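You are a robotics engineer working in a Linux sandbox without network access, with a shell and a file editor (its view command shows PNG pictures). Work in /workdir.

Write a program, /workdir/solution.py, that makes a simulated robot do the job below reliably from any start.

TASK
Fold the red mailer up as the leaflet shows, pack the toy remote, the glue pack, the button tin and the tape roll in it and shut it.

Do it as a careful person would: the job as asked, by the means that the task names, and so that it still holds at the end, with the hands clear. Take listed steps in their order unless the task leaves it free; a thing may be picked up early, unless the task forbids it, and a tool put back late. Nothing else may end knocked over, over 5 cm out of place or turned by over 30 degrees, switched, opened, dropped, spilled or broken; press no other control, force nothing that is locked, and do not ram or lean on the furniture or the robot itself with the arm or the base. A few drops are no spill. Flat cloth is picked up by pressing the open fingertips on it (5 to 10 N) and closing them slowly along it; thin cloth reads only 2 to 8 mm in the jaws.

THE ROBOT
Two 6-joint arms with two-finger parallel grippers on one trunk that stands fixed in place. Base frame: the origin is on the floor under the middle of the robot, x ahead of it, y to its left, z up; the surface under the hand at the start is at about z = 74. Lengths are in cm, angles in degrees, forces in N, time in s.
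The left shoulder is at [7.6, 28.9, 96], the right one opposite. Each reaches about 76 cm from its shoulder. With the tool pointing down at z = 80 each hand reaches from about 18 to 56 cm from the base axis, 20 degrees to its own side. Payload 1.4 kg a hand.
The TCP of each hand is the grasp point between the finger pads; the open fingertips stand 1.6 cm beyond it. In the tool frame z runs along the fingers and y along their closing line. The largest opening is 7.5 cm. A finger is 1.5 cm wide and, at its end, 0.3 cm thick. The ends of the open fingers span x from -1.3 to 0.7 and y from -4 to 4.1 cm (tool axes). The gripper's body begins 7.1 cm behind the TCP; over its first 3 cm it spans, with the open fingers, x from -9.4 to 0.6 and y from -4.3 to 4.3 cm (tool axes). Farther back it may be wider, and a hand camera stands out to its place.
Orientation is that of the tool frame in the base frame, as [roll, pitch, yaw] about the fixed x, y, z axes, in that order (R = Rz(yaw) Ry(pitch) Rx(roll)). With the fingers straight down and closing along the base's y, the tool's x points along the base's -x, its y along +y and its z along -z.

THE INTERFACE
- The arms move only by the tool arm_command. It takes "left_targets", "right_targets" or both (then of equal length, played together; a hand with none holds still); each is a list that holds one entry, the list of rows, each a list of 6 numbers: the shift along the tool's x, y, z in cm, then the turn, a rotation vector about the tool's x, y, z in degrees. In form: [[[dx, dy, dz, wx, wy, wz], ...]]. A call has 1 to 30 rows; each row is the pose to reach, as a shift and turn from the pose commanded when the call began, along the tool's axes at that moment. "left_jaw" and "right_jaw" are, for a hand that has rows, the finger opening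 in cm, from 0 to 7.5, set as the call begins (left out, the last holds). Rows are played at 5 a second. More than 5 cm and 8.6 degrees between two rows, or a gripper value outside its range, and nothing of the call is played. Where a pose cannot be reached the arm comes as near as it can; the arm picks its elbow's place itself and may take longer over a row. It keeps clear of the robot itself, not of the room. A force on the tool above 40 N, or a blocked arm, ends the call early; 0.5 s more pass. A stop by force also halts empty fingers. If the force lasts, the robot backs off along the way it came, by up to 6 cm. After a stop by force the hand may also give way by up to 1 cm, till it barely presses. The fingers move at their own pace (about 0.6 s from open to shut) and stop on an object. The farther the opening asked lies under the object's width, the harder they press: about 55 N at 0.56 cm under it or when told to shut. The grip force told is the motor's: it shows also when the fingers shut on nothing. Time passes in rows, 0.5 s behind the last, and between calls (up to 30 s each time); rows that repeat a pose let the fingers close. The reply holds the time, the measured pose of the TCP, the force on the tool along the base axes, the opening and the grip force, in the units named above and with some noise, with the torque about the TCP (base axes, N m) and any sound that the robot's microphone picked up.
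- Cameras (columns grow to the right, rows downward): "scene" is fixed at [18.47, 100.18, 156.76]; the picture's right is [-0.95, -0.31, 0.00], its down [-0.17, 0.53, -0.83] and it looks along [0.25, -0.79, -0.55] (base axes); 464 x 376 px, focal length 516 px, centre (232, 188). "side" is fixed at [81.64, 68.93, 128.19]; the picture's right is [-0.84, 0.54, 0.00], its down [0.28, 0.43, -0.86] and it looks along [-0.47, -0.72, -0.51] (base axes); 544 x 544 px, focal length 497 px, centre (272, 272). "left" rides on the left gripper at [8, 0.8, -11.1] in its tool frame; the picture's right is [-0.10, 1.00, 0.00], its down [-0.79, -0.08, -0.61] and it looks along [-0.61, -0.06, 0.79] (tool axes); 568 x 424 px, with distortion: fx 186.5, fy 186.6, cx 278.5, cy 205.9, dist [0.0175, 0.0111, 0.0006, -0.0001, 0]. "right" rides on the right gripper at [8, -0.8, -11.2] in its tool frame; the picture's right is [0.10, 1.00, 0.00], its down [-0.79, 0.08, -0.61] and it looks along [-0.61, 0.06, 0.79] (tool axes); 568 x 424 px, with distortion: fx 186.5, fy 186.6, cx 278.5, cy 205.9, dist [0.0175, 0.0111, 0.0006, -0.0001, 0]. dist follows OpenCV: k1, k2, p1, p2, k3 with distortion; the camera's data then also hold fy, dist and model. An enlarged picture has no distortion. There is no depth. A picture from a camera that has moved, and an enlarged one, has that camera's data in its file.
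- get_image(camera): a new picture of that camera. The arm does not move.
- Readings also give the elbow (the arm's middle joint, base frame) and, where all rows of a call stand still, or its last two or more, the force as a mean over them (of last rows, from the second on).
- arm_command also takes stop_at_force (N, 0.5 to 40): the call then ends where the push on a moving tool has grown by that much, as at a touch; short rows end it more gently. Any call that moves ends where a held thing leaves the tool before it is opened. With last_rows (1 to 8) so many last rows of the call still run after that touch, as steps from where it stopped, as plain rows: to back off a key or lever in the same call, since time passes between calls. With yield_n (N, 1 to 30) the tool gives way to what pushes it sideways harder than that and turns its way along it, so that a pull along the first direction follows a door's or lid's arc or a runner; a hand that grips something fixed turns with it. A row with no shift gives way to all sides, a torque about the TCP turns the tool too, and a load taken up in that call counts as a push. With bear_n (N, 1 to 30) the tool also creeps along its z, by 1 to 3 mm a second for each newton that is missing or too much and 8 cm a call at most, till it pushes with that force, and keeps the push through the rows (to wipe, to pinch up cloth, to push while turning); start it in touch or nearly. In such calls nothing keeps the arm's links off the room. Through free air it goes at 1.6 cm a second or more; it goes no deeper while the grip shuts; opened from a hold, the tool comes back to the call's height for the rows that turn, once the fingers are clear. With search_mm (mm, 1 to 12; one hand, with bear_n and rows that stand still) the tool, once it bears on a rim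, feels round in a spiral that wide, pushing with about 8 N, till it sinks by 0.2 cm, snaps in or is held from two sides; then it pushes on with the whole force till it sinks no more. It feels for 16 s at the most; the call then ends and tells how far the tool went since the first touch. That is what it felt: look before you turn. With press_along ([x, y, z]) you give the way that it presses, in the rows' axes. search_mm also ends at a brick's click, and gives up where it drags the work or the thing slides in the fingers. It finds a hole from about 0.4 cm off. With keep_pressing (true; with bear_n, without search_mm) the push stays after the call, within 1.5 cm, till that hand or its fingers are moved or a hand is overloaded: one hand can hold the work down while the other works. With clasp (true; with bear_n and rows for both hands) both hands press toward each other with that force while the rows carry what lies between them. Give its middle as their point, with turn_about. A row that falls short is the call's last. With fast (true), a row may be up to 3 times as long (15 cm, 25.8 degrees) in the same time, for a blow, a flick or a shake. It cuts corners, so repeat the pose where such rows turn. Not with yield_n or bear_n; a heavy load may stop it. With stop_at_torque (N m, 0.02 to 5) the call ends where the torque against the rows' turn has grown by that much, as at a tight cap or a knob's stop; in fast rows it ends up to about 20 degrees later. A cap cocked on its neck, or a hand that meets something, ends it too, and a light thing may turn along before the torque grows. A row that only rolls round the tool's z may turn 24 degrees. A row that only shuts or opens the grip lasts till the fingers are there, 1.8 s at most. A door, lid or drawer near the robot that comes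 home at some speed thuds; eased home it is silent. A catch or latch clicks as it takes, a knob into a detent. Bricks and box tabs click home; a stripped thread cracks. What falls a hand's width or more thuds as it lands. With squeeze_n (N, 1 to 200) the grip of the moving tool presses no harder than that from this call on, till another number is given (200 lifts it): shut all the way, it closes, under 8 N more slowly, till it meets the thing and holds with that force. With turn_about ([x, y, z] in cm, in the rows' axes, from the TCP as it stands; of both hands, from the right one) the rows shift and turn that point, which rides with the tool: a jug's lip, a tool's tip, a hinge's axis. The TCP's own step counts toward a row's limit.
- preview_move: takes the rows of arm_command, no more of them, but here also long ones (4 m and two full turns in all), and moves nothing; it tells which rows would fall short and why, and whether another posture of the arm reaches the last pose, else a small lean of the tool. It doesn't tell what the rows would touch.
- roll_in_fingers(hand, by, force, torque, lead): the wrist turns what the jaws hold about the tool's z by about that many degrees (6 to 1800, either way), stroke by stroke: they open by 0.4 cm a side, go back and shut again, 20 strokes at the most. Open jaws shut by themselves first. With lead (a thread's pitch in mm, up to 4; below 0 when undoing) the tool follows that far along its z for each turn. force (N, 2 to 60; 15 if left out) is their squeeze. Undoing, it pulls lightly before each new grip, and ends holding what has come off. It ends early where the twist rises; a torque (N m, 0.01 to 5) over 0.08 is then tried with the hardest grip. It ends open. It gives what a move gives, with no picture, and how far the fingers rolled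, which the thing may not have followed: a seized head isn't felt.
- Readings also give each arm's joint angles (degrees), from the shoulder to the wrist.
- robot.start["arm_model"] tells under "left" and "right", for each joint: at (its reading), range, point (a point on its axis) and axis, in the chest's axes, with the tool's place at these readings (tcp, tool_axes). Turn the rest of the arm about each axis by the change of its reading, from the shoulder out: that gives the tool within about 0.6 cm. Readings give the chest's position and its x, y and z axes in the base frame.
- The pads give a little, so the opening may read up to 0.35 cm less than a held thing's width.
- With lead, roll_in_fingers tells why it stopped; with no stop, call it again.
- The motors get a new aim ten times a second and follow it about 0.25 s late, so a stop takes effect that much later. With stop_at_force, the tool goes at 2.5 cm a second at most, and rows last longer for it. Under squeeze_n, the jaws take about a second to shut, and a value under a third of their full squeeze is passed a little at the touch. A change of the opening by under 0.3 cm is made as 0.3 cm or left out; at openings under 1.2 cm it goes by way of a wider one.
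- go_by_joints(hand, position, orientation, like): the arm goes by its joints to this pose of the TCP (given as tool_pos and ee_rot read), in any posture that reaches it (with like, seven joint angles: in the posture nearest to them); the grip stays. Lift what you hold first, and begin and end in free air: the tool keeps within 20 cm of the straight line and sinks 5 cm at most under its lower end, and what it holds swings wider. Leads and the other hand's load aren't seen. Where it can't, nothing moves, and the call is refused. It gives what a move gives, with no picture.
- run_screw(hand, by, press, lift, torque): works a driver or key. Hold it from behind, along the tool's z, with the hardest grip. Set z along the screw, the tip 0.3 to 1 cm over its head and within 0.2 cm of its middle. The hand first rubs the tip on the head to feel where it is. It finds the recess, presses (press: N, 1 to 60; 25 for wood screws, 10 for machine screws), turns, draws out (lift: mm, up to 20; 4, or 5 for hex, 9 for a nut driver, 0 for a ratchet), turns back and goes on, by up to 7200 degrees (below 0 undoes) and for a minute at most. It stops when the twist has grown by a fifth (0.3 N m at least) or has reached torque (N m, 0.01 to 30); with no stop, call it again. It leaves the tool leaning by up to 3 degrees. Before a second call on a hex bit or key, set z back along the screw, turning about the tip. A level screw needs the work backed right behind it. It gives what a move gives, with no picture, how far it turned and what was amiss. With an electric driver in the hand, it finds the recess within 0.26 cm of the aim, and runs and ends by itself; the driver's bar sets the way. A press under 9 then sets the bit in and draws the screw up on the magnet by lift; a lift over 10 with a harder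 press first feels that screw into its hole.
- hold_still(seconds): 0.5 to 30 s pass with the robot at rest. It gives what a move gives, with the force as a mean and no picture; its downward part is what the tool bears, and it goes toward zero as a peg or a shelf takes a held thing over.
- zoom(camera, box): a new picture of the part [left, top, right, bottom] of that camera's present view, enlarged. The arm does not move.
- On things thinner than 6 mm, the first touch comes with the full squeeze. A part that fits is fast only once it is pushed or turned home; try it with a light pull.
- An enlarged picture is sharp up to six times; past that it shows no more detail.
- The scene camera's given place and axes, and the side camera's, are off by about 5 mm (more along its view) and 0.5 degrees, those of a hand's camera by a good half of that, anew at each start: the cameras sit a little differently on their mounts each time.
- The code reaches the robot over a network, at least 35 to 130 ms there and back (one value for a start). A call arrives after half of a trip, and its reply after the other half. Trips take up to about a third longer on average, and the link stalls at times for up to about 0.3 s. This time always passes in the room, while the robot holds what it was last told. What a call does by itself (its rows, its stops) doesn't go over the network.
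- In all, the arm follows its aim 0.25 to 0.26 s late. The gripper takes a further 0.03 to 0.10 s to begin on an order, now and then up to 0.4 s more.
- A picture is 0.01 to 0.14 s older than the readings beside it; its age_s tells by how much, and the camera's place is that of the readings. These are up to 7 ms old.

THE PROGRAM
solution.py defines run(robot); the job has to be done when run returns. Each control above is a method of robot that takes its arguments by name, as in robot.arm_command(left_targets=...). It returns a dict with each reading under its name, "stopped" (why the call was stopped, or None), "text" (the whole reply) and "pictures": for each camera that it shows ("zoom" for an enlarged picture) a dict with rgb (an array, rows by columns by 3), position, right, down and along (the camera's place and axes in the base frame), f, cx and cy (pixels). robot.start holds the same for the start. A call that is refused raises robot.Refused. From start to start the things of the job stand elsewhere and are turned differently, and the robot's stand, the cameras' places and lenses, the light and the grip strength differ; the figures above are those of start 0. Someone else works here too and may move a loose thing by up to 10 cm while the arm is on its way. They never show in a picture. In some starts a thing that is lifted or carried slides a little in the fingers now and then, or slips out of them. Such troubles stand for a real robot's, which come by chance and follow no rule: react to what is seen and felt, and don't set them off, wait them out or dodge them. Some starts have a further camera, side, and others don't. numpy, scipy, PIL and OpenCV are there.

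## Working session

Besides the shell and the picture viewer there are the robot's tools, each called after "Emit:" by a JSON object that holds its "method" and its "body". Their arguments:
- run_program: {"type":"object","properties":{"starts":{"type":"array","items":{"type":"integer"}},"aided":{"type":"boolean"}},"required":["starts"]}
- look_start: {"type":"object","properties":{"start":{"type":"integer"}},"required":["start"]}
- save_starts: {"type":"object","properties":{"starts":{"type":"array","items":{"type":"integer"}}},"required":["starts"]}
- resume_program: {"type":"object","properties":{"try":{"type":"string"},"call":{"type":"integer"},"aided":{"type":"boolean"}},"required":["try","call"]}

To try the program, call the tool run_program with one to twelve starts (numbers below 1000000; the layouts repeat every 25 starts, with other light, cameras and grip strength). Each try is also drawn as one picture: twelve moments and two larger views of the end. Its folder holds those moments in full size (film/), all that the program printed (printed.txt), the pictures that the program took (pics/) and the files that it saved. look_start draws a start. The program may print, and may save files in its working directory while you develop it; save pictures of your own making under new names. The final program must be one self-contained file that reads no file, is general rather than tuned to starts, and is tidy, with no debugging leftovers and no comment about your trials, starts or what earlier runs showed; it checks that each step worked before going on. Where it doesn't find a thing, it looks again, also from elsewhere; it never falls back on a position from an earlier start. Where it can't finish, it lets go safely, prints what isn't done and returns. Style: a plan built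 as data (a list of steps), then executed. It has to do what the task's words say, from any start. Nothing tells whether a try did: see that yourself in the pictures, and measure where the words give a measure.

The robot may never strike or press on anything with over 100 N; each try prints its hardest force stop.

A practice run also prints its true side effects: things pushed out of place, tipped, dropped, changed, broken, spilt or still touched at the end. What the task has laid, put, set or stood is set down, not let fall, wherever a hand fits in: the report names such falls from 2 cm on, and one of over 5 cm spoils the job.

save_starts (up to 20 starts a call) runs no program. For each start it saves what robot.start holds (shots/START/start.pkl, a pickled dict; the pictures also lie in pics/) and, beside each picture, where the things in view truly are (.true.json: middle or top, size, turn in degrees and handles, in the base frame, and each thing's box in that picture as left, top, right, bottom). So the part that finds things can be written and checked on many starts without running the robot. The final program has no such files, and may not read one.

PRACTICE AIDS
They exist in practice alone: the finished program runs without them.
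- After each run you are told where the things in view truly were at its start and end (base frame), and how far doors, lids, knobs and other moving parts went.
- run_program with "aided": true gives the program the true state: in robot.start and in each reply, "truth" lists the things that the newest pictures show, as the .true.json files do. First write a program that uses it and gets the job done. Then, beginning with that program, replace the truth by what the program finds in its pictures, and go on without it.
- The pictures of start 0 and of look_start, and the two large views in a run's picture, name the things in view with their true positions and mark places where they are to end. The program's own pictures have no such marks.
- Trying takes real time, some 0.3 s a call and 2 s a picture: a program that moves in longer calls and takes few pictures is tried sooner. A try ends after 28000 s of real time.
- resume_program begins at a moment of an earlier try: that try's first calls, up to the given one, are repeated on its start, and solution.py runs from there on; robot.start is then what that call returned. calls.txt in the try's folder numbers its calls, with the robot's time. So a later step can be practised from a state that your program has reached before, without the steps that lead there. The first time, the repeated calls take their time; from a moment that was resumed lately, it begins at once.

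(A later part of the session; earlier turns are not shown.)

View /tmp/m0.png

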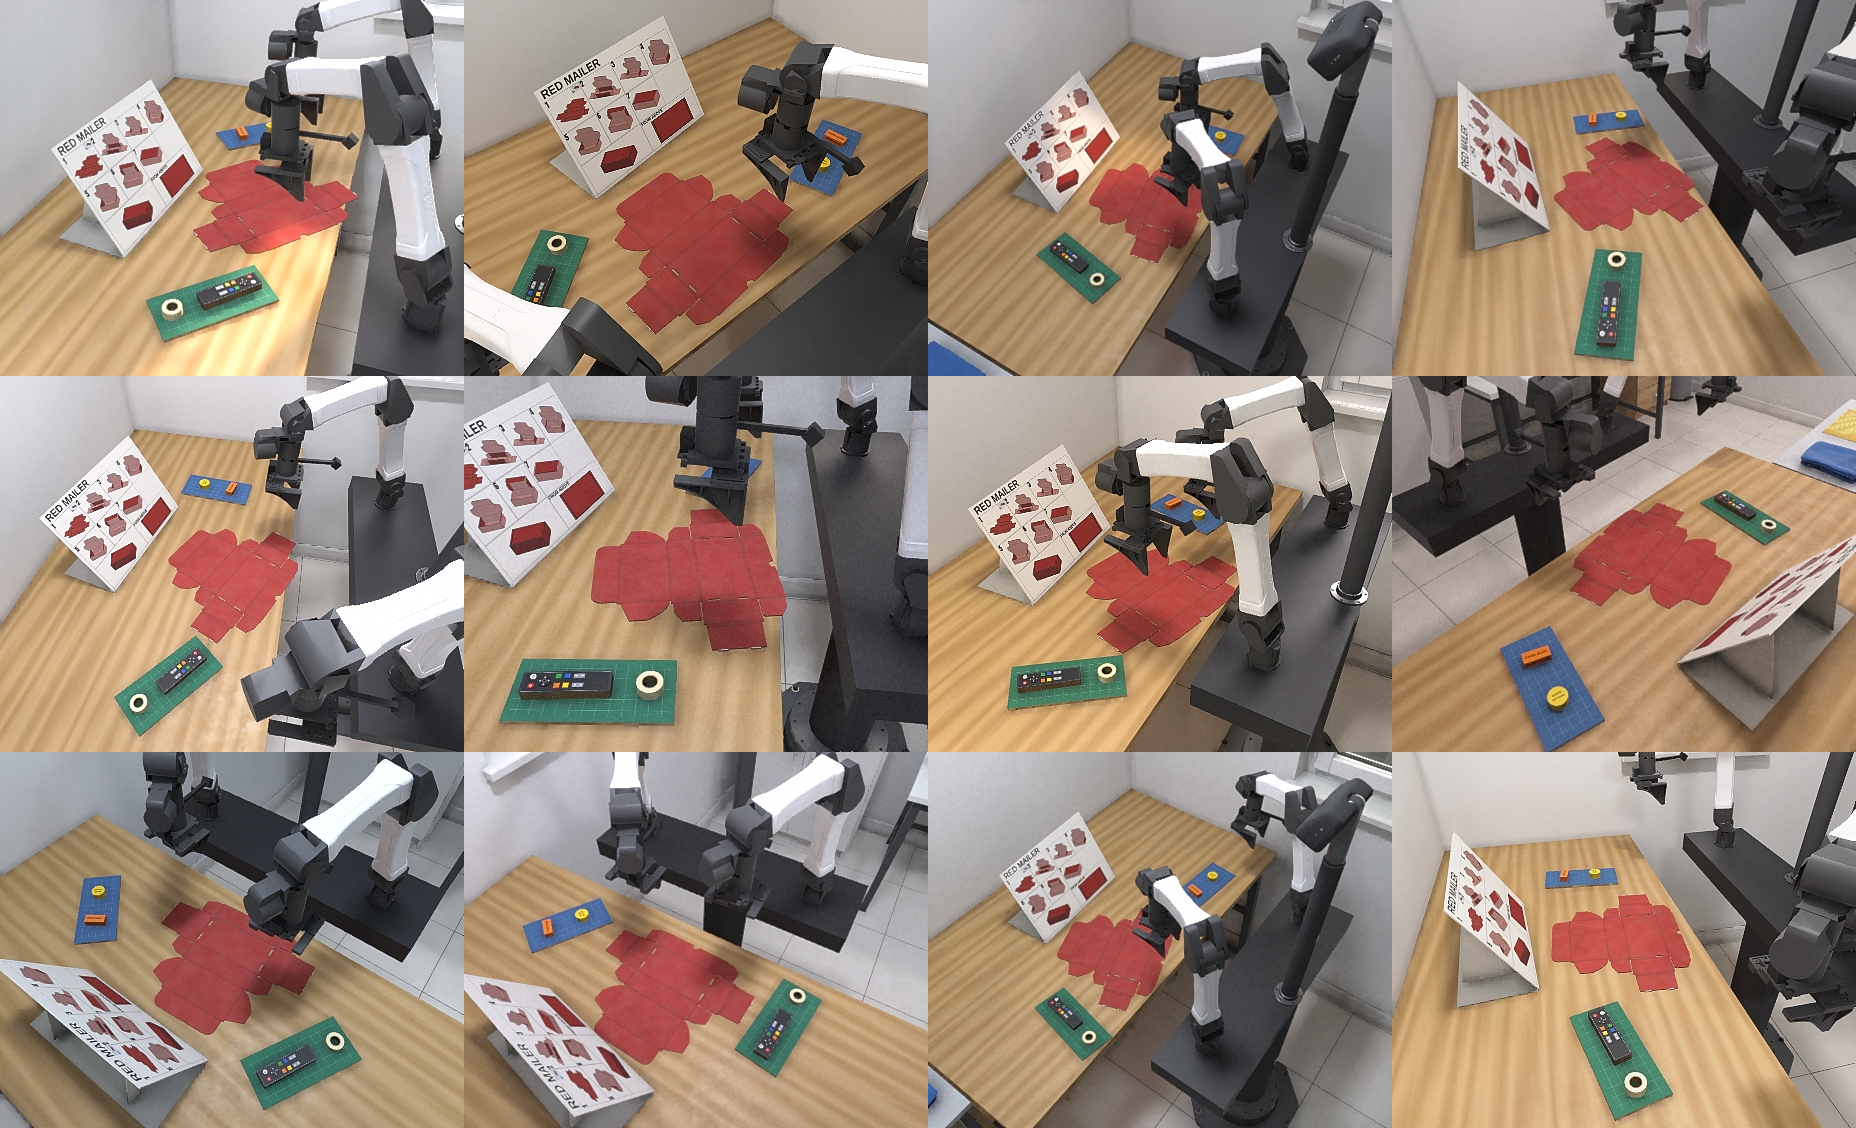

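View /tmp/m1.png

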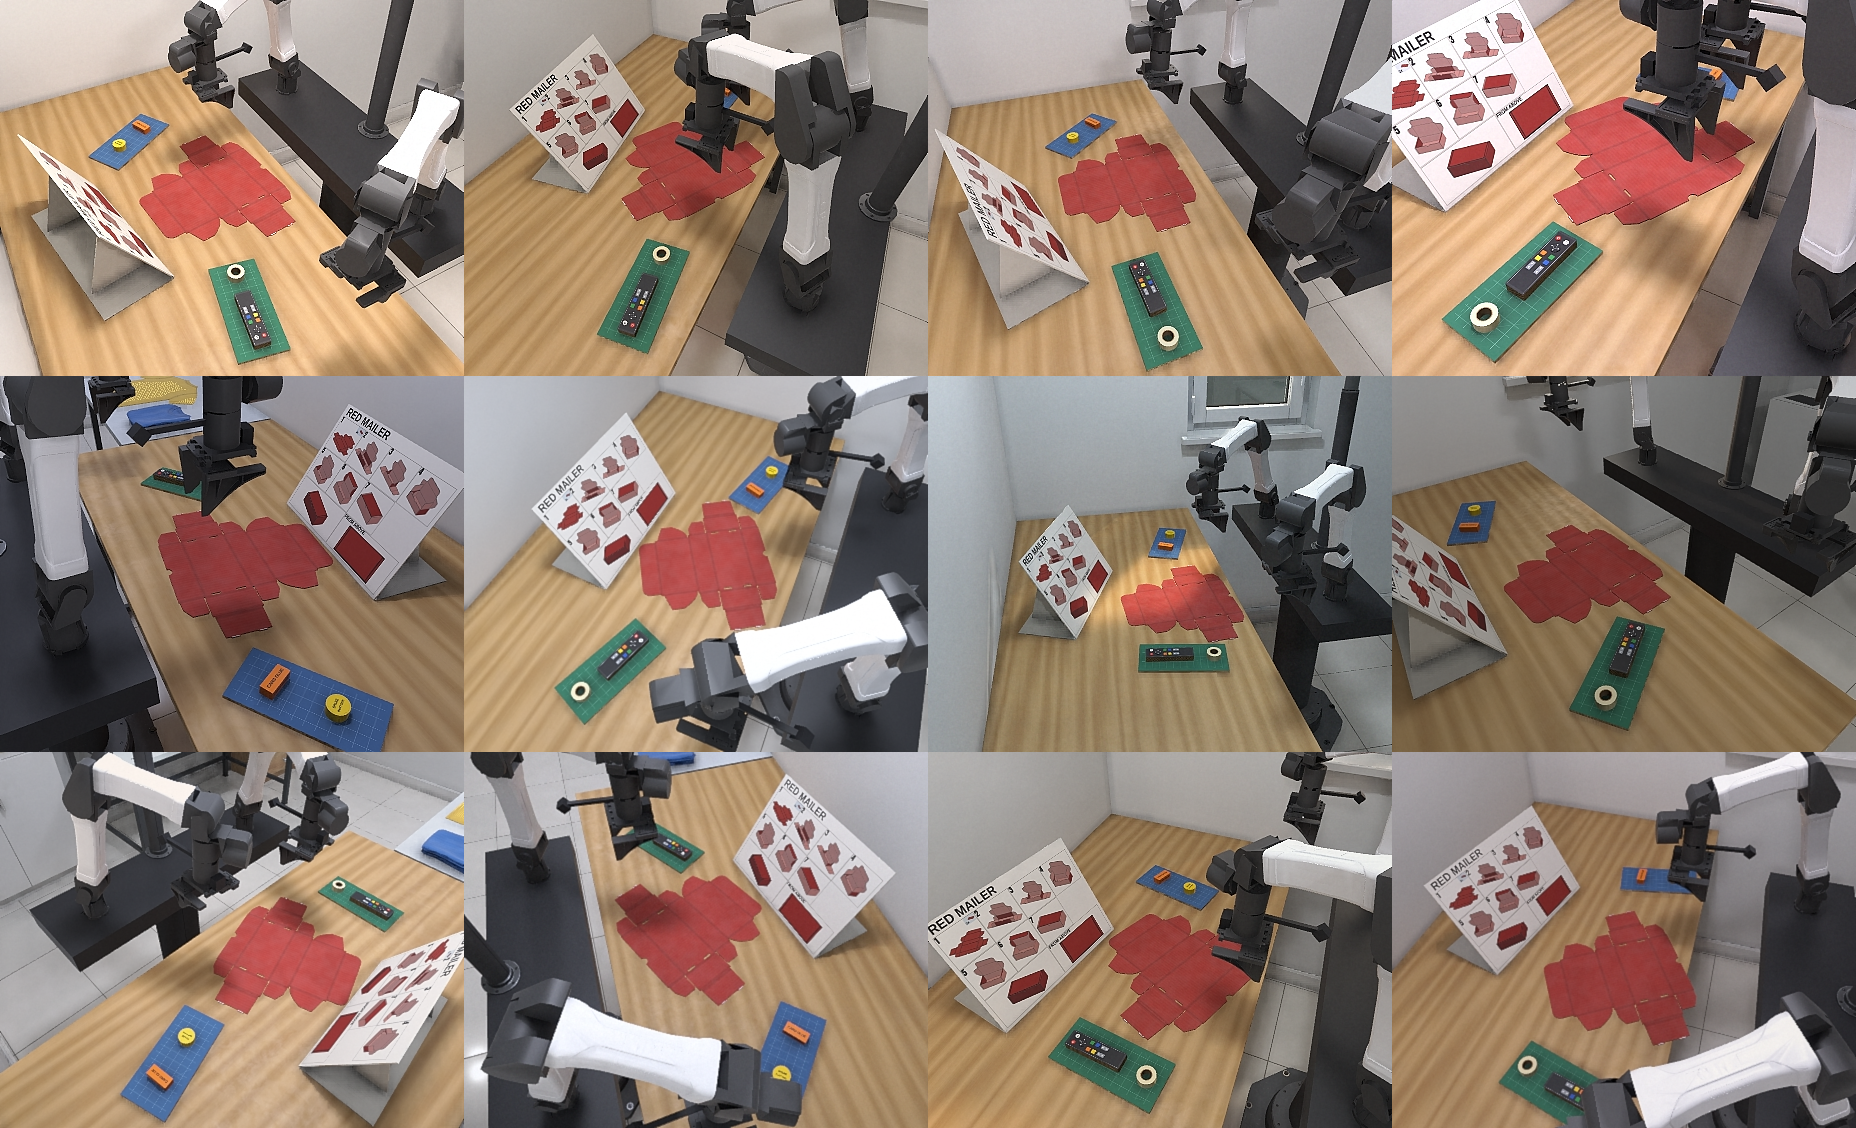

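```bash
cd /workdir; cat > solution.py <<'EOF'
import numpy as np
from PIL import Image
def run(robot):
    print(robot.start.get('truth'))
    def z(cam, box, name):
        r = robot.zoom(camera=cam, box=box)
        p = r['pictures']['zoom']
        print(name, p['rgb'].shape, {k:v for k,v in p.items() if k!='rgb'}, r.get('t'))
        Image.fromarray(p['rgb']).save(name+'.png')
    z('scene',[60,0,250,200],'leaf')
    z('scene',[65,20,155,130],'leaf_a')
    z('scene',[130,10,220,120],'leaf_b')
    z('scene',[80,100,170,200],'leaf_c')
    z('scene',[150,70,245,170],'leaf_d')
    z('scene',[140,160,340,345],'blank')
    z('scene',[150,250,250,345],'blank_a')
    z('scene',[140,165,260,265],'blank_b')
EOF
```

```text
(no output)
```

Emit:
{"method": "run_program", "body": {"starts": [1], "aided": true}}

```text
start 1: the program ran to its end; ended at 2 s after 8 calls; force stops 0; side effects: none; picture: runs/003_start1/film.png
truly, at the start (base frame, cm): red mailer middle [39.1, -5.5, 74.1], turned -84.0 degrees; toy remote middle [54.0, 32.5, 75.7], turned 133.0 degrees; red mailer inside top [39.5, -5.5, 74.3], turned -84.0 degrees; glue pack middle [46.4, -54.8, 75.8], turned -165.0 degrees; button tin middle [42.2, -44.6, 75.8], turned -157.0 degrees; tape roll middle [62.5, 22.7, 75.7], turned -139.0 degrees; red mailer right front ear middle [32.4, -19.2, 74.1], turned to -0.0 degrees (shut 90.0, open 0.0); red mailer front wall middle [30.8, -6.4, 74.1], turned to -0.0 degrees (shut 90.0, open 0.0); red mailer right outer wall middle [40.6, -19.2, 74.1], turned to -0.0 degrees (shut 90.0, open 0.0); red mailer right wall top middle [40.9, -22.4, 74.1], turned to 0.0 degrees (shut 90.0, open 0.0); red mailer right inner wall middle [41.3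, -25.6, 74.1], turned to 0.0 degrees (shut 90.0, open 0.0); red mailer right back ear middle [48.6, -17.4, 74.1], turned to 0.0 degrees (shut 90.0, open 0.0); red mailer back wall middle [47.3, -4.6, 74.1], turned to -0.0 degrees (shut 90.0, open 0.0); red mailer left front ear middle [29.5, 6.4, 74.1], turned to -0.0 degrees (shut 90.0, open 0.0); red mailer left outer wall middle [37.5, 8.2, 74.1], turned to -0.0 degrees (shut 90.0, open 0.0); red mailer left inner wall middle [36.8, 14.5, 74.1], turned to 0.0 degrees (shut 90.0, open 0.0)
truly, at the end (base frame, cm): red mailer middle [39.1, -5.5, 74.1], turned -84.0 degrees; toy remote middle [54.0, 32.5, 75.7], turned 133.0 degrees; red mailer inside top [39.5, -5.5, 74.3], turned -84.0 degrees; glue pack middle [46.4, -54.8, 75.8], turned -165.0 degrees; button tin middle [42.2, -44.6, 75.8], turned -157.0 degrees; tape roll middle [62.5, 22.7, 75.7], turned -139.0 degrees; red mailer right front ear middle [32.4, -19.2, 74.1], turned to -0.0 degrees (shut 90.0, open 0.0); red mailer front wall middle [30.8, -6.4, 74.1], turned to -0.0 degrees (shut 90.0, open 0.0); red mailer right outer wall middle [40.6, -19.2, 74.1], turned to -0.0 degrees (shut 90.0, open 0.0); red mailer right wall top middle [40.9, -22.4, 74.1], turned to 0.0 degrees (shut 90.0, open 0.0); red mailer right inner wall middle [41.3, -25.6, 74.1], turned to 0.0 degrees (shut 90.0, open 0.0); red mailer right back ear middle [48.6, -17.4, 74.1], turned to 0.0 degrees (shut 90.0, open 0.0); red mailer back wall middle [47.3, -4.6, 74.1], turned to -0.0 degrees (shut 90.0, open 0.0); red mailer left front ear middle [29.5, 6.4, 74.1], turned to -0.0 degrees (shut 90.0, open 0.0); red mailer left outer wall middle [37.5, 8.2, 74.1], turned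 to -0.0 degrees (shut 90.0, open 0.0); red mailer left inner wall middle [36.8, 14.5, 74.1], turned to 0.0 degrees (shut 90.0, open 0.0)
truly, parts that move: red mailer right front ear turns from 90 (shut) to 0 (open) degrees: -0 at the start, -0 to -0 on the way, -0 at the end; red mailer front wall turns from 90 (shut) to 0 (open) degrees: -0 at the start, -0 to -0 on the way, -0 at the end; red mailer right outer wall turns from 90 (shut) to 0 (open) degrees: -0 at the start, -0 to -0 on the way, -0 at the end; red mailer right wall top turns from 90 (shut) to 0 (open) degrees: 0 at the start, 0 to 0 on the way, 0 at the end; red mailer right inner wall turns from 90 (shut) to 0 (open) degrees: 0 at the start, 0 to 0 on the way, 0 at the end; red mailer right back ear turns from 90 (shut) to 0 (open) degrees: 0 at the start, 0 to 0 on the way, 0 at the end; red mailer back wall turns from 90 (shut) to 0 (open) degrees: -0 at the start, -0 to -0 on the way, -0 at the end; red mailer left front ear turns from 90 (shut) to 0 (open) degrees: -0 at the start, -0 to -0 on the way, -0 at the end
open': [90.0, 0.0]}, {'name': 'red mailer left outer wall', 'centre': [37.5, 8.2, 74.1], 'moves': 'turns', 'axis': [0.99, 0.11, 0.0], 'pivot': [37.9, 5.2, 74.1], 'now': -0.0, 'shut_open': [90.0, 0.0]}, {'name': 'red mailer left inner wall', 'centre': [36.8, 14.5, 74.1], 'handles': [[36.6, 16.6, 74.1]], 'moves': 'turns', 'axis': [0.99, 0.11, 0.0], 'pivot': [37.2, 11.7, 74.1], 'now': 0.0, 'shut_open': [90.0, 0.0]}]
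leaf (376, 464, 3) {'position': array([ -2.56,  34.73, 169.28]), 'right': array([-0.6217, -0.7833,  0.    ]), 'down': array([-0.6103,  0.4844, -0.6268]), 'along': array([ 0.491 , -0.3897, -0.7792]), 'f': 896.8, 'cx': 376.8, 'cy': 353.4, 'age_s': 0.083} None
leaf_a (376, 464, 3) {'position': array([ -2.56,  34.73, 169.28]), 'right': array([-0.6217, -0.7833,  0.    ]), 'down': array([-0.6103,  0.4844, -0.6268]), 'along': array([ 0.491 , -0.3897, -0.7792]), 'f': 1630.6, 'cx': 649.0, 'cy': 574.3, 'age_s': 0.107} None
leaf_b (376, 464, 3) {'position': array([ -2.56,  34.73, 169.28]), 'right': array([-0.6217, -0.7833,  0.    ]), 'down': array([-0.6103,  0.4844, -0.6268]), 'along': array([ 0.491 , -0.3897, -0.7792]), 'f': 1630.6, 'cx': 426.8, 'cy': 608.4, 'age_s': 0.108} None
leaf_c (376, 464, 3) {'position': array([ -2.56,  34.73, 169.28]), 'right': array([-0.6217, -0.7833,  0.    ]), 'down': array([-0.6103,  0.4844, -0.6268]), 'along': array([ 0.491 , -0.3897, -0.7792]), 'f': 1793.7, 'cx': 634.3, 'cy': 330.9, 'age_s': 0.109} None
leaf_d (376, 464, 3) {'position': array([ -2.56,  34.73, 169.28]), 'right': array([-0.6217, -0.7833,  0.    ]), 'down': array([-0.6103,  0.4844, -0.6268]), 'along': array([ 0.491 , -0.3897, -0.7792]), 'f': 1793.7, 'cx': 361.7, 'cy': 443.7, 'age_s': 0.11} None
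blank (376, 464, 3) {'position': array([ -2.56,  34.73, 169.28]), 'right': array([-0.6217, -0.7833,  0.    ]), 'down': array([-0.6103,  0.4844, -0.6268]), 'along': array([ 0.491 , -0.3897, -0.7792]), 'f': 969.6, 'cx': 215.7, 'cy': 56.9, 'age_s': 0.111} None
blank_a (376, 464, 3) {'position': array([ -2.56,  34.73, 169.28]), 'right': array([-0.6217, -0.7833,  0.    ]), 'down': array([-0.6103,  0.4844, -0.6268]), 'along': array([ 0.491 , -0.3897, -0.7792]), 'f': 1888.1, 'cx': 358.7, 'cy': -245.4, 'age_s': 0.111} None
blank_b (376, 464, 3) {'position': array([ -2.56,  34.73, 169.28]), 'right': array([-0.6217, -0.7833,  0.    ]), 'down': array([-0.6103,  0.4844, -0.6268]), 'along': array([ 0.491 , -0.3897, -0.7792]), 'f': 1793.7, 'cx': 352.3, 'cy': 86.5, 'age_s': 0.112} None
```

```bash
cd /workdir; ls -R runs | head -60; cat > /tmp/mont.py <<'EOF'
import sys
from PIL import Image
def mont(files, cols, out, scale=1.0):
    ims=[Image.open(f).convert('RGB') for f in files]
    ims=[i.resize((int(i.width*scale),int(i.height*scale)),Image.LANCZOS) for i in ims]
    W=max(i.width for i in ims);H=max(i.height for i in ims)
    rows=(len(ims)+cols-1)//cols
    M=Image.new('RGB',(W*cols,H*rows))
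    for j,i in enumerate(ims): M.paste(i,((j%cols)*W,(j//cols)*H))
    M.save(out)
if __name__=='__main__':
    mont(sys.argv[4:],int(sys.argv[2]),sys.argv[1],float(sys.argv[3]))
EOF
mkdir -p tools; cp /tmp/mont.py tools/; cd runs/003_start1; D=$(dirname $(find . -name leaf_a.png)); python3 /tmp/mont.py /tmp/a.png 2 1.8 $D/leaf_a.png $D/leaf_b.png $D/leaf_c.png $D/leaf_d.png;  python3 /tmp/mont.py /tmp/b.png 2 1.8 $D/leaf.png $D/blank.png $D/blank_a.png $D/blank_b.png
```

```text
runs:
003_start1

runs/003_start1:
blank.png
blank_a.png
blank_b.png
calls.txt
film
film.png
leaf.png
leaf_a.png
leaf_b.png
leaf_c.png
leaf_d.png
pics
printed.txt
solution.py

runs/003_start1/film:
00_0s.png
01_0s.png
02_0s.png
03_0s.png
04_0s.png
05_0s.png
06_2s.png
07_2s.png
08_2s.png
09_2s.png
10_2s.png
11_2s.png

runs/003_start1/pics:
000_left.json
000_left.png
000_right.json
000_right.png
000_scene.json
000_scene.png
000_side.json
000_side.png
001_zoom.json
001_zoom.png
002_zoom.json
002_zoom.png
003_zoom.json
003_zoom.png
004_zoom.json
004_zoom.png
005_zoom.json
005_zoom.png
006_zoom.json
006_zoom.png
007_zoom.json
007_zoom.png
008_zoom.json
008_zoom.png
```

View /tmp/a.png

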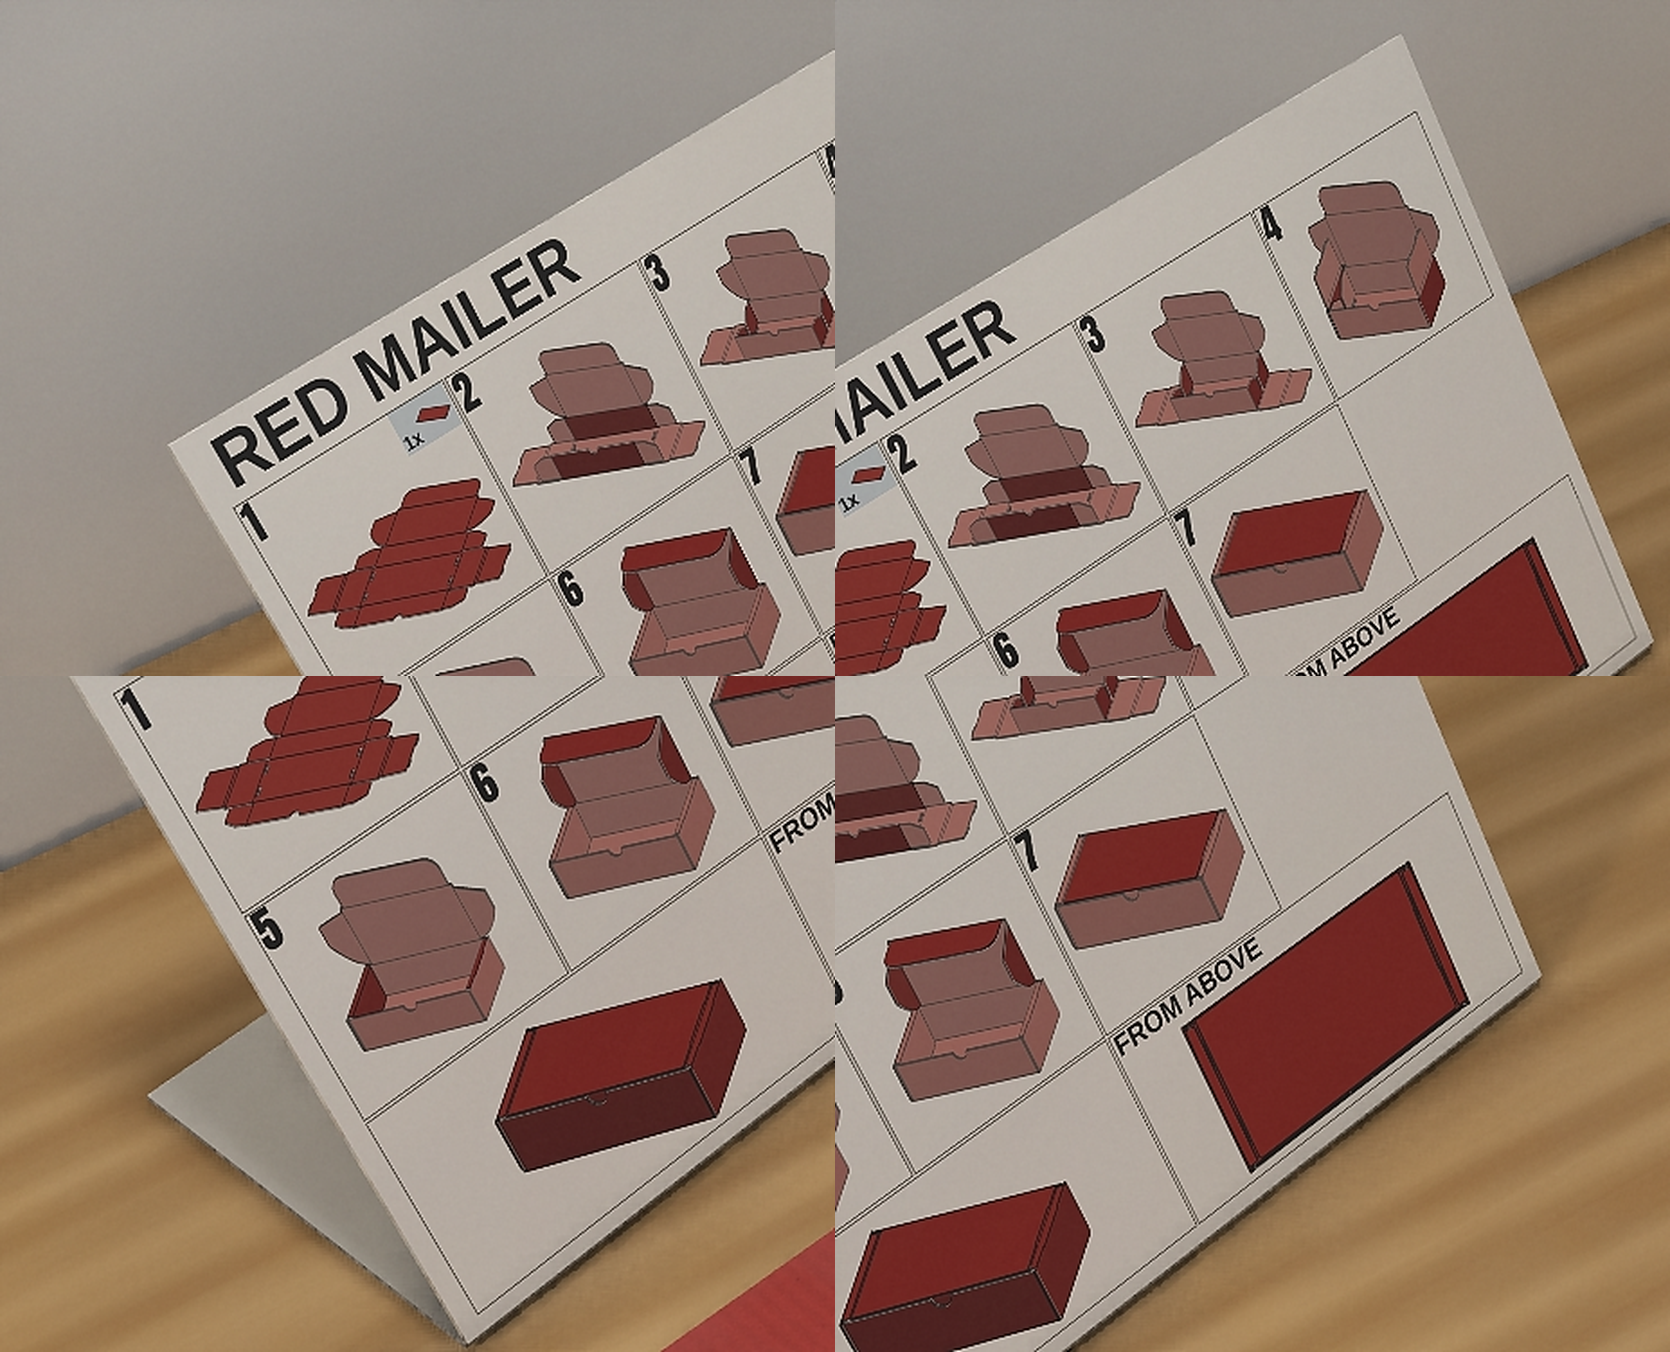

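View /tmp/b.png

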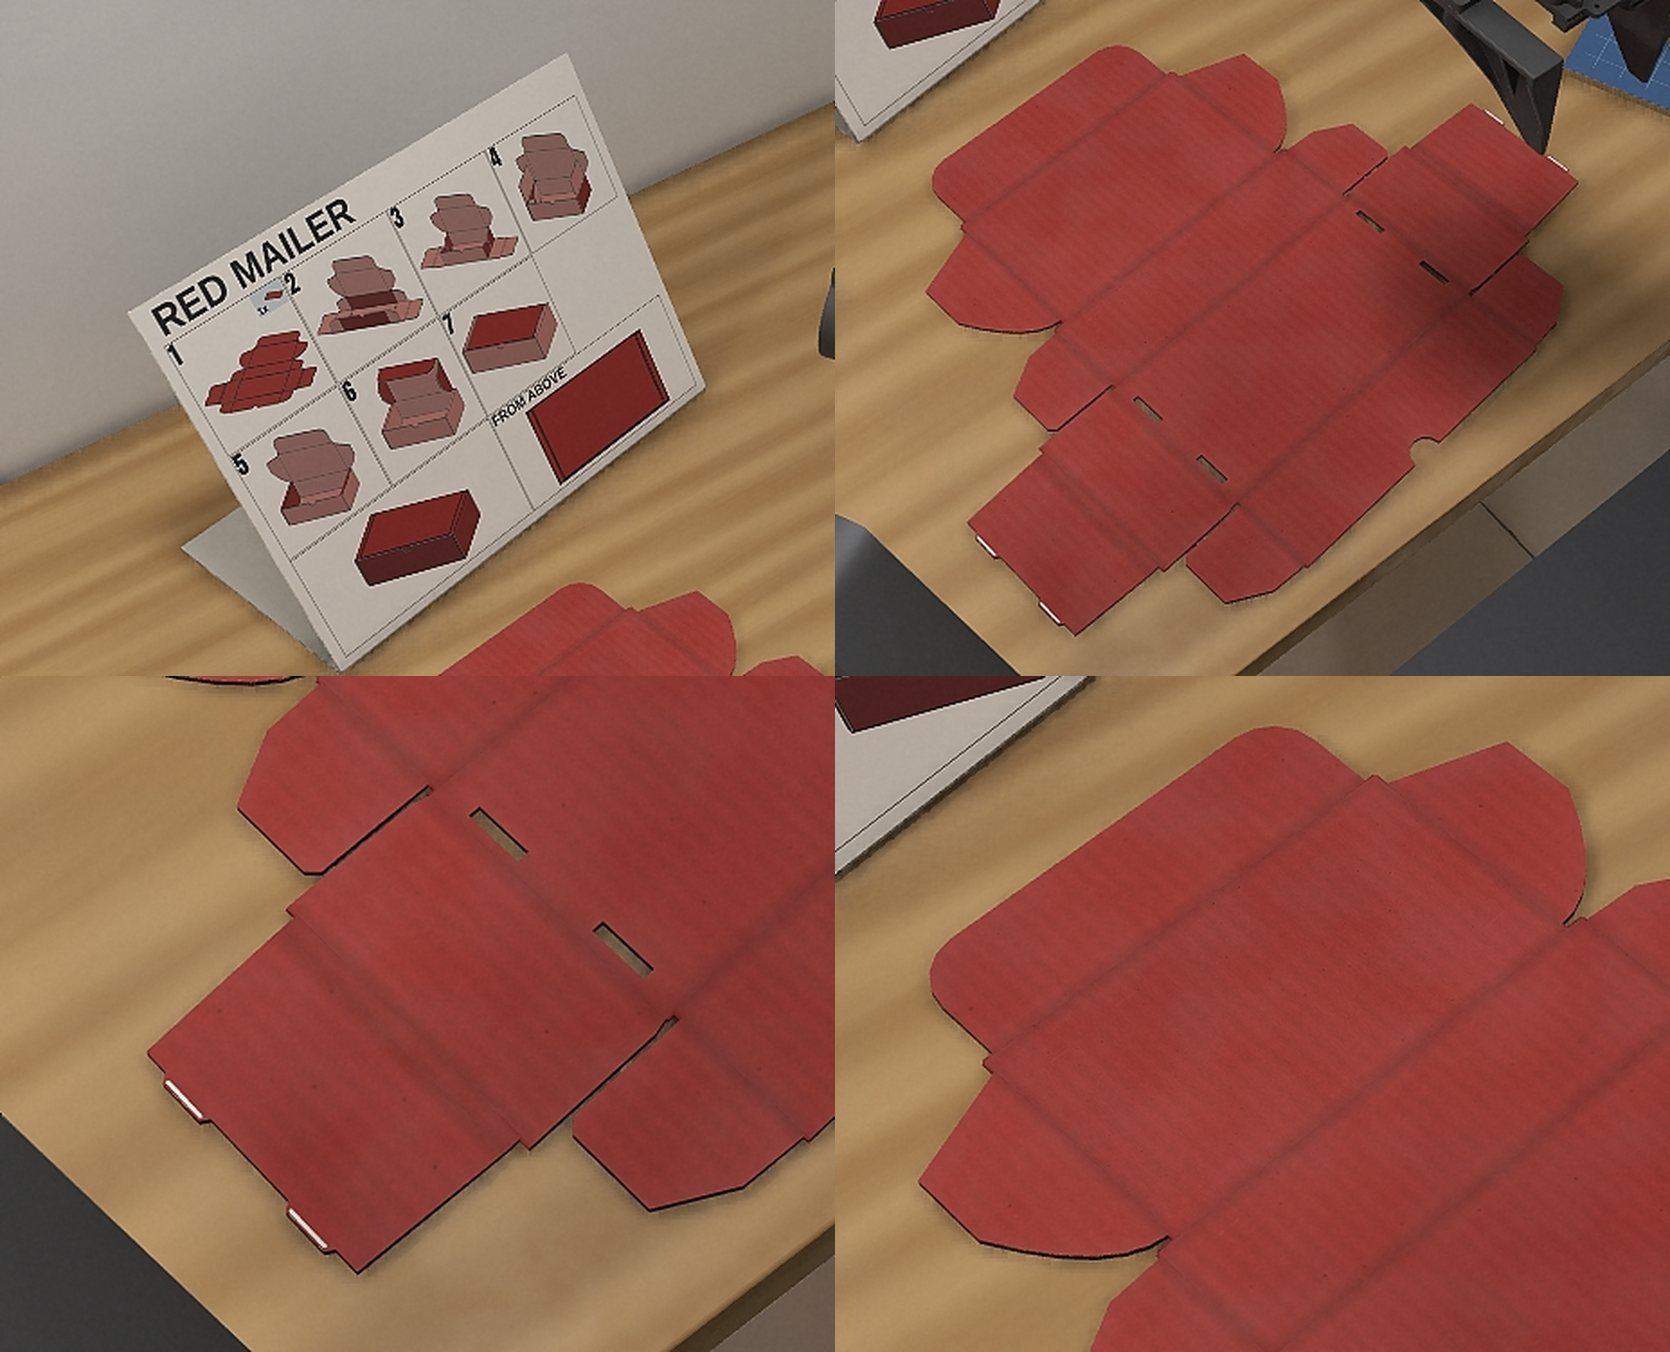

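```bash
cd /workdir; pip list 2>/dev/null | head -40; which gcc g++ cc; python3 -c "
import json,glob,numpy as np
from collections import defaultdict
A=defaultdict(list)
for s in range(25):
    th={}
    for f in sorted(glob.glob(f'shots/{s}/pics/*.true.json')):
        d=json.load(open(f))
        for t in d['things']:
            th[t['name']]=t
    m=th['red mailer']; c=np.array(m['centre']); y=np.radians(m['yaw'])
    R=np.array([[np.cos(y),-np.sin(y),0],[np.sin(y),np.cos(y),0],[0,0,1]])
    for n,t in th.items():
        if n.startswith('red mailer ') and 'pivot' in t:
            A[n].append(np.r_[R.T@(np.array(t['centre'])-c),R.T@(np.array(t['pivot'])-c),R.T@np.array(t['axis']),R.T@(np.array(t.get('handles',[c])[0])-c),t['shut_open']])
        if n=='red mailer inside': A[n].append(R.T@(np.array(t['top'])-c))
np.set_printoptions(precision=2,suppress=True,linewidth=200)
for n,v in sorted(A.items()): print(f'{n:34s}',len(v),np.mean(v,0))
"; cat runs/003_start1/calls.txt; head -c 600 runs/003_start1/printed.txt
```

```text
red mailer back wall               18 [-0.01  8.31  0.   -0.    5.4   0.    1.    0.    0.    0.    0.    0.   90.    0.  ]
red mailer front wall              22 [ 0.   -8.28  0.   -0.   -5.4   0.   -1.   -0.    0.    0.    0.    0.   90.    0.  ]
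red mailer inside                  25 [-0.   0.4  0.2]
red mailer left back ear           7 [-12.87   8.21   0.   -10.5    8.39   0.     0.     1.     0.   -14.7    7.81   0.    90.     0.  ]
red mailer left front ear          23 [-12.85  -8.18   0.   -10.5   -8.39   0.    -0.     1.     0.   -14.68  -7.8    0.    90.     0.  ]
red mailer left inner wall         13 [-20.16  -0.01   0.   -17.3   -0.     0.    -0.     1.     0.   -22.24   0.01   0.    90.     0.  ]
red mailer left lid wing           3 [-11.73  16.54   0.    -9.61  16.34   0.     0.     1.     0.   -13.71  17.65   0.    90.     0.  ]
red mailer left outer wall         18 [-13.76  -0.02   0.   -10.82  -0.01   0.    -0.     1.     0.     0.     0.     0.    90.     0.  ]
red mailer left wall top           12 [-16.99  -0.03   0.   -16.63  -0.     0.    -0.     1.     0.     0.     0.     0.    90.     0.  ]
red mailer lid                     4 [ 0.02 16.48  0.    0.02 11.2   0.    1.   -0.    0.    0.    0.    0.   90.    0.  ]
red mailer right back ear          16 [12.86  8.18  0.   10.48  8.41  0.    0.   -1.    0.   14.67  7.79  0.   90.    0.  ]
red mailer right front ear         24 [12.87 -8.15  0.   10.49 -8.37  0.    0.   -1.    0.   14.68 -7.76  0.   90.    0.  ]
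red mailer right inner wall        20 [20.16  0.01  0.   17.3   0.02  0.    0.   -1.    0.   22.24  0.02  0.   90.    0.  ]
red mailer right lid wing          10 [11.82 16.5   0.    9.72 16.28  0.   -0.   -1.    0.   13.81 17.61  0.   90.    0.  ]
red mailer right outer wall        24 [13.75  0.01  0.   10.83  0.01  0.    0.   -1.    0.    0.    0.    0.   90.    0.  ]
red mailer right wall top          23 [16.98 -0.01  0.   16.63  0.01  0.    0.   -1.    0.    0.    0.    0.   90.    0.  ]
red mailer tuck flap               1 [ 0.01 24.31  0.   -0.01 21.67  0.    1.   -0.    0.    0.   26.05  0.   90.    0.  ]
1 0.1 s zoom
2 0.3 s zoom
3 0.5 s zoom
4 0.7 s zoom
5 0.9 s zoom
6 1.1 s zoom
7 1.3 s zoom
8 1.5 s zoom
[{'name': 'red mailer', 'centre': [39.1, -5.5, 74.1], 'size': [21.6, 10.8, 0.3], 'yaw': -84.0, 'tilt': 0, 'foot_top_z': [74.0, 74.3]}, {'name': 'toy remote', 'centre': [54.0, 32.5, 75.7], 'size': [14.0, 4.0, 1.8], 'yaw': 133.0, 'tilt': 0, 'foot_top_z': [74.8, 76.6]}, {'name': 'red mailer inside', 'top': [39.5, -5.5, 74.3], 'size': [17.2, 8.1], 'yaw': -84.0}, {'name': 'glue pack', 'centre': [46.4, -54.8, 75.8], 'size': [5.8, 2.6, 2.0], 'yaw': -165.0, 'tilt': 0, 'foot_top_z': [74.8, 76.8]}, {'name': 'button tin', 'centre': [42.2, -44.6, 75.8], 'size': [3.9, 3.9, 2.0], 'yaw': -157.0, 'tilt': 0, 'which: no gcc in (/usr/local/sbin:/usr/local/bin:/usr/sbin:/usr/bin:/sbin:/bin)
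which: no g++ in (/usr/local/sbin:/usr/local/bin:/usr/sbin:/usr/bin:/sbin:/bin)
which: no cc in (/usr/local/sbin:/usr/local/bin:/usr/sbin:/usr/bin:/sbin:/bin)
```

```bash
cd /workdir; python3 -c "
import pickle,numpy as np
np.set_printoptions(precision=2,suppress=True,linewidth=200)
for s in range(25):
    d=pickle.load(open(f'shots/{s}/start.pkl','rb'))
    p=d['pictures']
    print(s,d['left_tool_pos'],d['left_ee_rot'],d['right_tool_pos'],d['right_ee_rot'],d['chest position'],'|',p['scene']['position'],p['scene']['f'],p['side']['position'] if 'side' in p else None,p['left']['f'],p['left']['cx'],p['left']['cy'],p['left']['rgb'].shape)
"; cat > /tmp/x.py <<'EOF'
from PIL import Image
a=Image.open('/workdir/shots/1/pics/000_right.png').convert('RGB');b=Image.open('/workdir/shots/1/pics/000_left.png').convert('RGB')
c=Image.open('/workdir/shots/1/pics/000_side.png').convert('RGB');d=Image.open('/workdir/shots/15/pics/000_side.png').convert('RGB')
M=Image.new('RGB',(568*2,424+544));M.paste(a,(0,0));M.paste(b,(568,0));M.paste(c,(0,424));M.paste(d,(568,424));M.save('/tmp/a.png')
EOF
python3 /tmp/x.py
```

```text
0 [32.04, 8.67, 95.32] [-179.4, -0.1, 179.2] [35.53, -25.47, 95.21] [179.5, -0.1, -179.9] [-0.01, -0.01, 96.01] | [ 18.47 100.18 156.76] 516.5 [ 81.64  68.93 128.19] 186.5 278.5 205.9 (424, 568, 3)
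1 [28.58, 42.14, 98.29] [179.8, -1.1, -179.3] [29.25, -15.92, 100.97] [179.5, -0.4, -179.7] [0.01, -0.0, 95.99] | [ -2.56  34.73 169.28] 477.0 [ -7.49 114.63 113.03] 186.5 278.5 205.9 (424, 568, 3)
2 [25.39, 10.44, 100.82] [179.8, 0.4, 179.5] [35.96, -15.92, 95.14] [179.4, -0.1, -179.4] [-0.02, -0.0, 95.98] | [-14.39  96.95 210.43] 516.5 [  5.46  73.93 121.9 ] 186.5 278.5 205.9 (424, 568, 3)
3 [26.43, 46.06, 100.43] [179.5, -0.1, -179.3] [30.76, -12.72, 100.58] [179.9, -0.3, -179.3] [-0.01, 0.0, 95.99] | [ 68.54  76.04 145.25] 342.8 [ -0.22 -71.14 122.85] 186.5 278.5 205.9 (424, 568, 3)
4 [26.14, 46.74, 101.9] [179.5, -0.6, -179.5] [35.52, -16.91, 95.15] [179.4, -0.2, -179.5] [-0.01, 0.0, 96.02] | [ 39.16  65.8  164.12] 346.6 [ -4.79 -68.76 118.49] 186.5 278.5 205.9 (424, 568, 3)
5 [33.26, 21.54, 99.42] [179.5, 0.3, 179.8] [30.49, -13.21, 98.07] [179.4, -0.3, -179.5] [0.01, -0.01, 96.01] | [ 33.07  83.67 137.04] 475.7 [  4.61 162.07 129.2 ] 186.5 278.5 205.9 (424, 568, 3)
6 [34.73, 24.94, 97.72] [179.6, 0.2, 179.7] [32.14, -7.86, 95.15] [179.4, -0.3, -179.2] [0.01, -0.01, 96.0] | [-10.43 104.98 166.89] 516.5 [ -9.18  91.23 106.16] 186.5 278.5 205.9 (424, 568, 3)
7 [34.1, 50.25, 95.14] [179.2, 0.2, -179.1] [34.94, -18.02, 95.1] [179.5, -0.1, -179.5] [-0.01, 0.0, 96.01] | [100.59 -65.8  147.94] 391.3 [ -5.16  76.96 119.56] 186.5 278.5 205.9 (424, 568, 3)
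8 [34.61, 19.34, 95.18] [179.5, 0.4, 179.7] [29.76, -14.86, 98.49] [179.5, -0.4, -179.5] [-0.01, -0.01, 95.99] | [ 81.49  39.47 161.87] 370.7 [ 14.43  85.69 110.59] 186.5 278.5 205.9 (424, 568, 3)
9 [28.9, 16.9, 98.66] [179.6, 0.1, 179.4] [31.5, -10.81, 95.12] [-179.8, 0.2, -179.2] [-0.0, -0.01, 95.99] | [ 90.94  38.8  166.35] 375.2 [  0.87 124.53 120.33] 186.5 278.5 205.9 (424, 568, 3)
10 [29.16, 16.48, 101.83] [179.6, 0.4, 179.3] [35.2, -48.22, 95.16] [-179.2, 0.4, 179.1] [0.02, 0.01, 95.99] | [-25.24  95.14 219.67] 516.5 [  3.87  86.31 117.41] 186.5 278.5 205.9 (424, 568, 3)
11 [31.93, 52.81, 95.32] [179.4, 0.4, -179.4] [26.38, -45.5, 99.62] [-179.8, -0.8, 179.2] [0.01, -0.0, 96.0] | [ 71.51  86.29 141.2 ] 376.9 [-12.12  76.65 119.22] 186.5 278.5 205.9 (424, 568, 3)
12 [36.47, 46.15, 95.29] [179.2, 0.2, -179.2] [31.89, -23.2, 95.13] [179.4, 0.0, -179.8] [0.0, 0.02, 95.99] | [ 87.58  86.04 177.6 ] 516.5 [  2.74  79.67 126.49] 186.5 278.5 205.9 (424, 568, 3)
13 [30.92, 12.09, 98.14] [-179.5, -0.3, 179.4] [35.05, -17.76, 95.11] [179.4, -0.3, -179.5] [0.01, -0.0, 96.01] | [ 10.83  67.42 153.37] 355.2 [ 53.72 126.19 130.94] 186.5 278.5 205.9 (424, 568, 3)
14 [29.06, 42.4, 97.89] [179.5, -0.2, -179.3] [30.59, -24.85, 95.0] [179.5, -0.1, -179.8] [-0.0, -0.01, 96.0] | [ 65.95  71.22 147.85] 364.5 [-33.99  37.28 123.08] 186.5 278.5 205.9 (424, 568, 3)
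15 [29.42, 15.75, 99.41] [-179.4, -0.2, 179.8] [31.03, -11.74, 95.17] [179.4, -0.2, -179.5] [0.0, 0.01, 96.0] | [ 13.09  72.94 143.97] 499.2 [-17.91 151.38 139.02] 186.5 278.5 205.9 (424, 568, 3)
16 [29.39, 40.75, 94.88] [179.8, -1.1, -179.5] [31.38, -23.8, 101.9] [179.5, -0.2, -179.7] [-0.01, 0.0, 96.0] | [  7.42 -84.67 139.62] 448.3 [-18.89 199.52 140.01] 186.5 278.5 205.9 (424, 568, 3)
17 [25.35, 47.4, 97.27] [179.6, -0.7, -179.3] [25.57, -9.28, 100.23] [-180.0, 0.2, -179.1] [-0.0, 0.0, 96.0] | [ 27.25  62.77 167.51] 381.8 [ 26.17  98.74 109.27] 186.5 278.5 205.9 (424, 568, 3)
18 [24.95, 47.92, 100.86] [-179.9, -0.2, -179.4] [32.2, -7.55, 95.16] [179.4, -0.4, -179.1] [0.01, 0.02, 96.0] | [ 81.53 152.04 174.03] 516.5 [ 69.53  92.38 127.2 ] 186.5 278.5 205.9 (424, 568, 3)
19 [27.96, 43.99, 97.85] [179.4, -0.3, -179.4] [24.37, -48.43, 98.77] [-179.6, -0.4, 179.3] [-0.0, 0.0, 95.98] | [ 90.83  70.42 141.37] 378.8 [  1.03 116.65 122.69] 186.5 278.5 205.9 (424, 568, 3)
20 [35.02, 18.51, 95.2] [179.5, 0.4, 179.6] [30.43, -13.58, 97.65] [179.5, -0.2, -179.5] [0.0, 0.01, 96.0] | [ 84.95 -56.17 157.8 ] 366.3 [ -5.16  75.08 109.49] 186.5 278.5 205.9 (424, 568, 3)
21 [28.21, 18.12, 101.73] [179.8, 0.3, 179.4] [28.09, -43.42, 94.92] [180.0, -1.2, 179.4] [0.0, 0.01, 95.99] | [ 26.19 -52.22 166.17] 390.8 [ -2.35  82.99 125.08] 186.5 278.5 205.9 (424, 568, 3)
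22 [31.09, 11.52, 95.26] [-179.4, -0.3, 179.4] [26.65, -45.94, 95.02] [179.7, -1.0, 179.4] [-0.01, 0.01, 96.01] | [ 30.2   67.03 154.11] 387.5 [ -6.65 145.88 152.83] 186.5 278.5 205.9 (424, 568, 3)
23 [34.48, 49.74, 95.42] [179.1, 0.4, -179.3] [34.48, -19.04, 95.1] [179.5, -0.1, -179.4] [0.0, -0.01, 96.0] | [ 33.51  63.24 163.15] 399.9 [ 53.91  95.2  114.48] 186.5 278.5 205.9 (424, 568, 3)
24 [27.76, 43.84, 97.2] [-180.0, -0.5, -179.3] [35.47, -17.09, 95.12] [179.5, -0.1, -179.7] [-0.02, 0.0, 96.01] | [ 36.81  59.77 164.19] 375.7 [ -5.45 -77.48 110.93] 186.5 278.5 205.9 (424, 568, 3)
```

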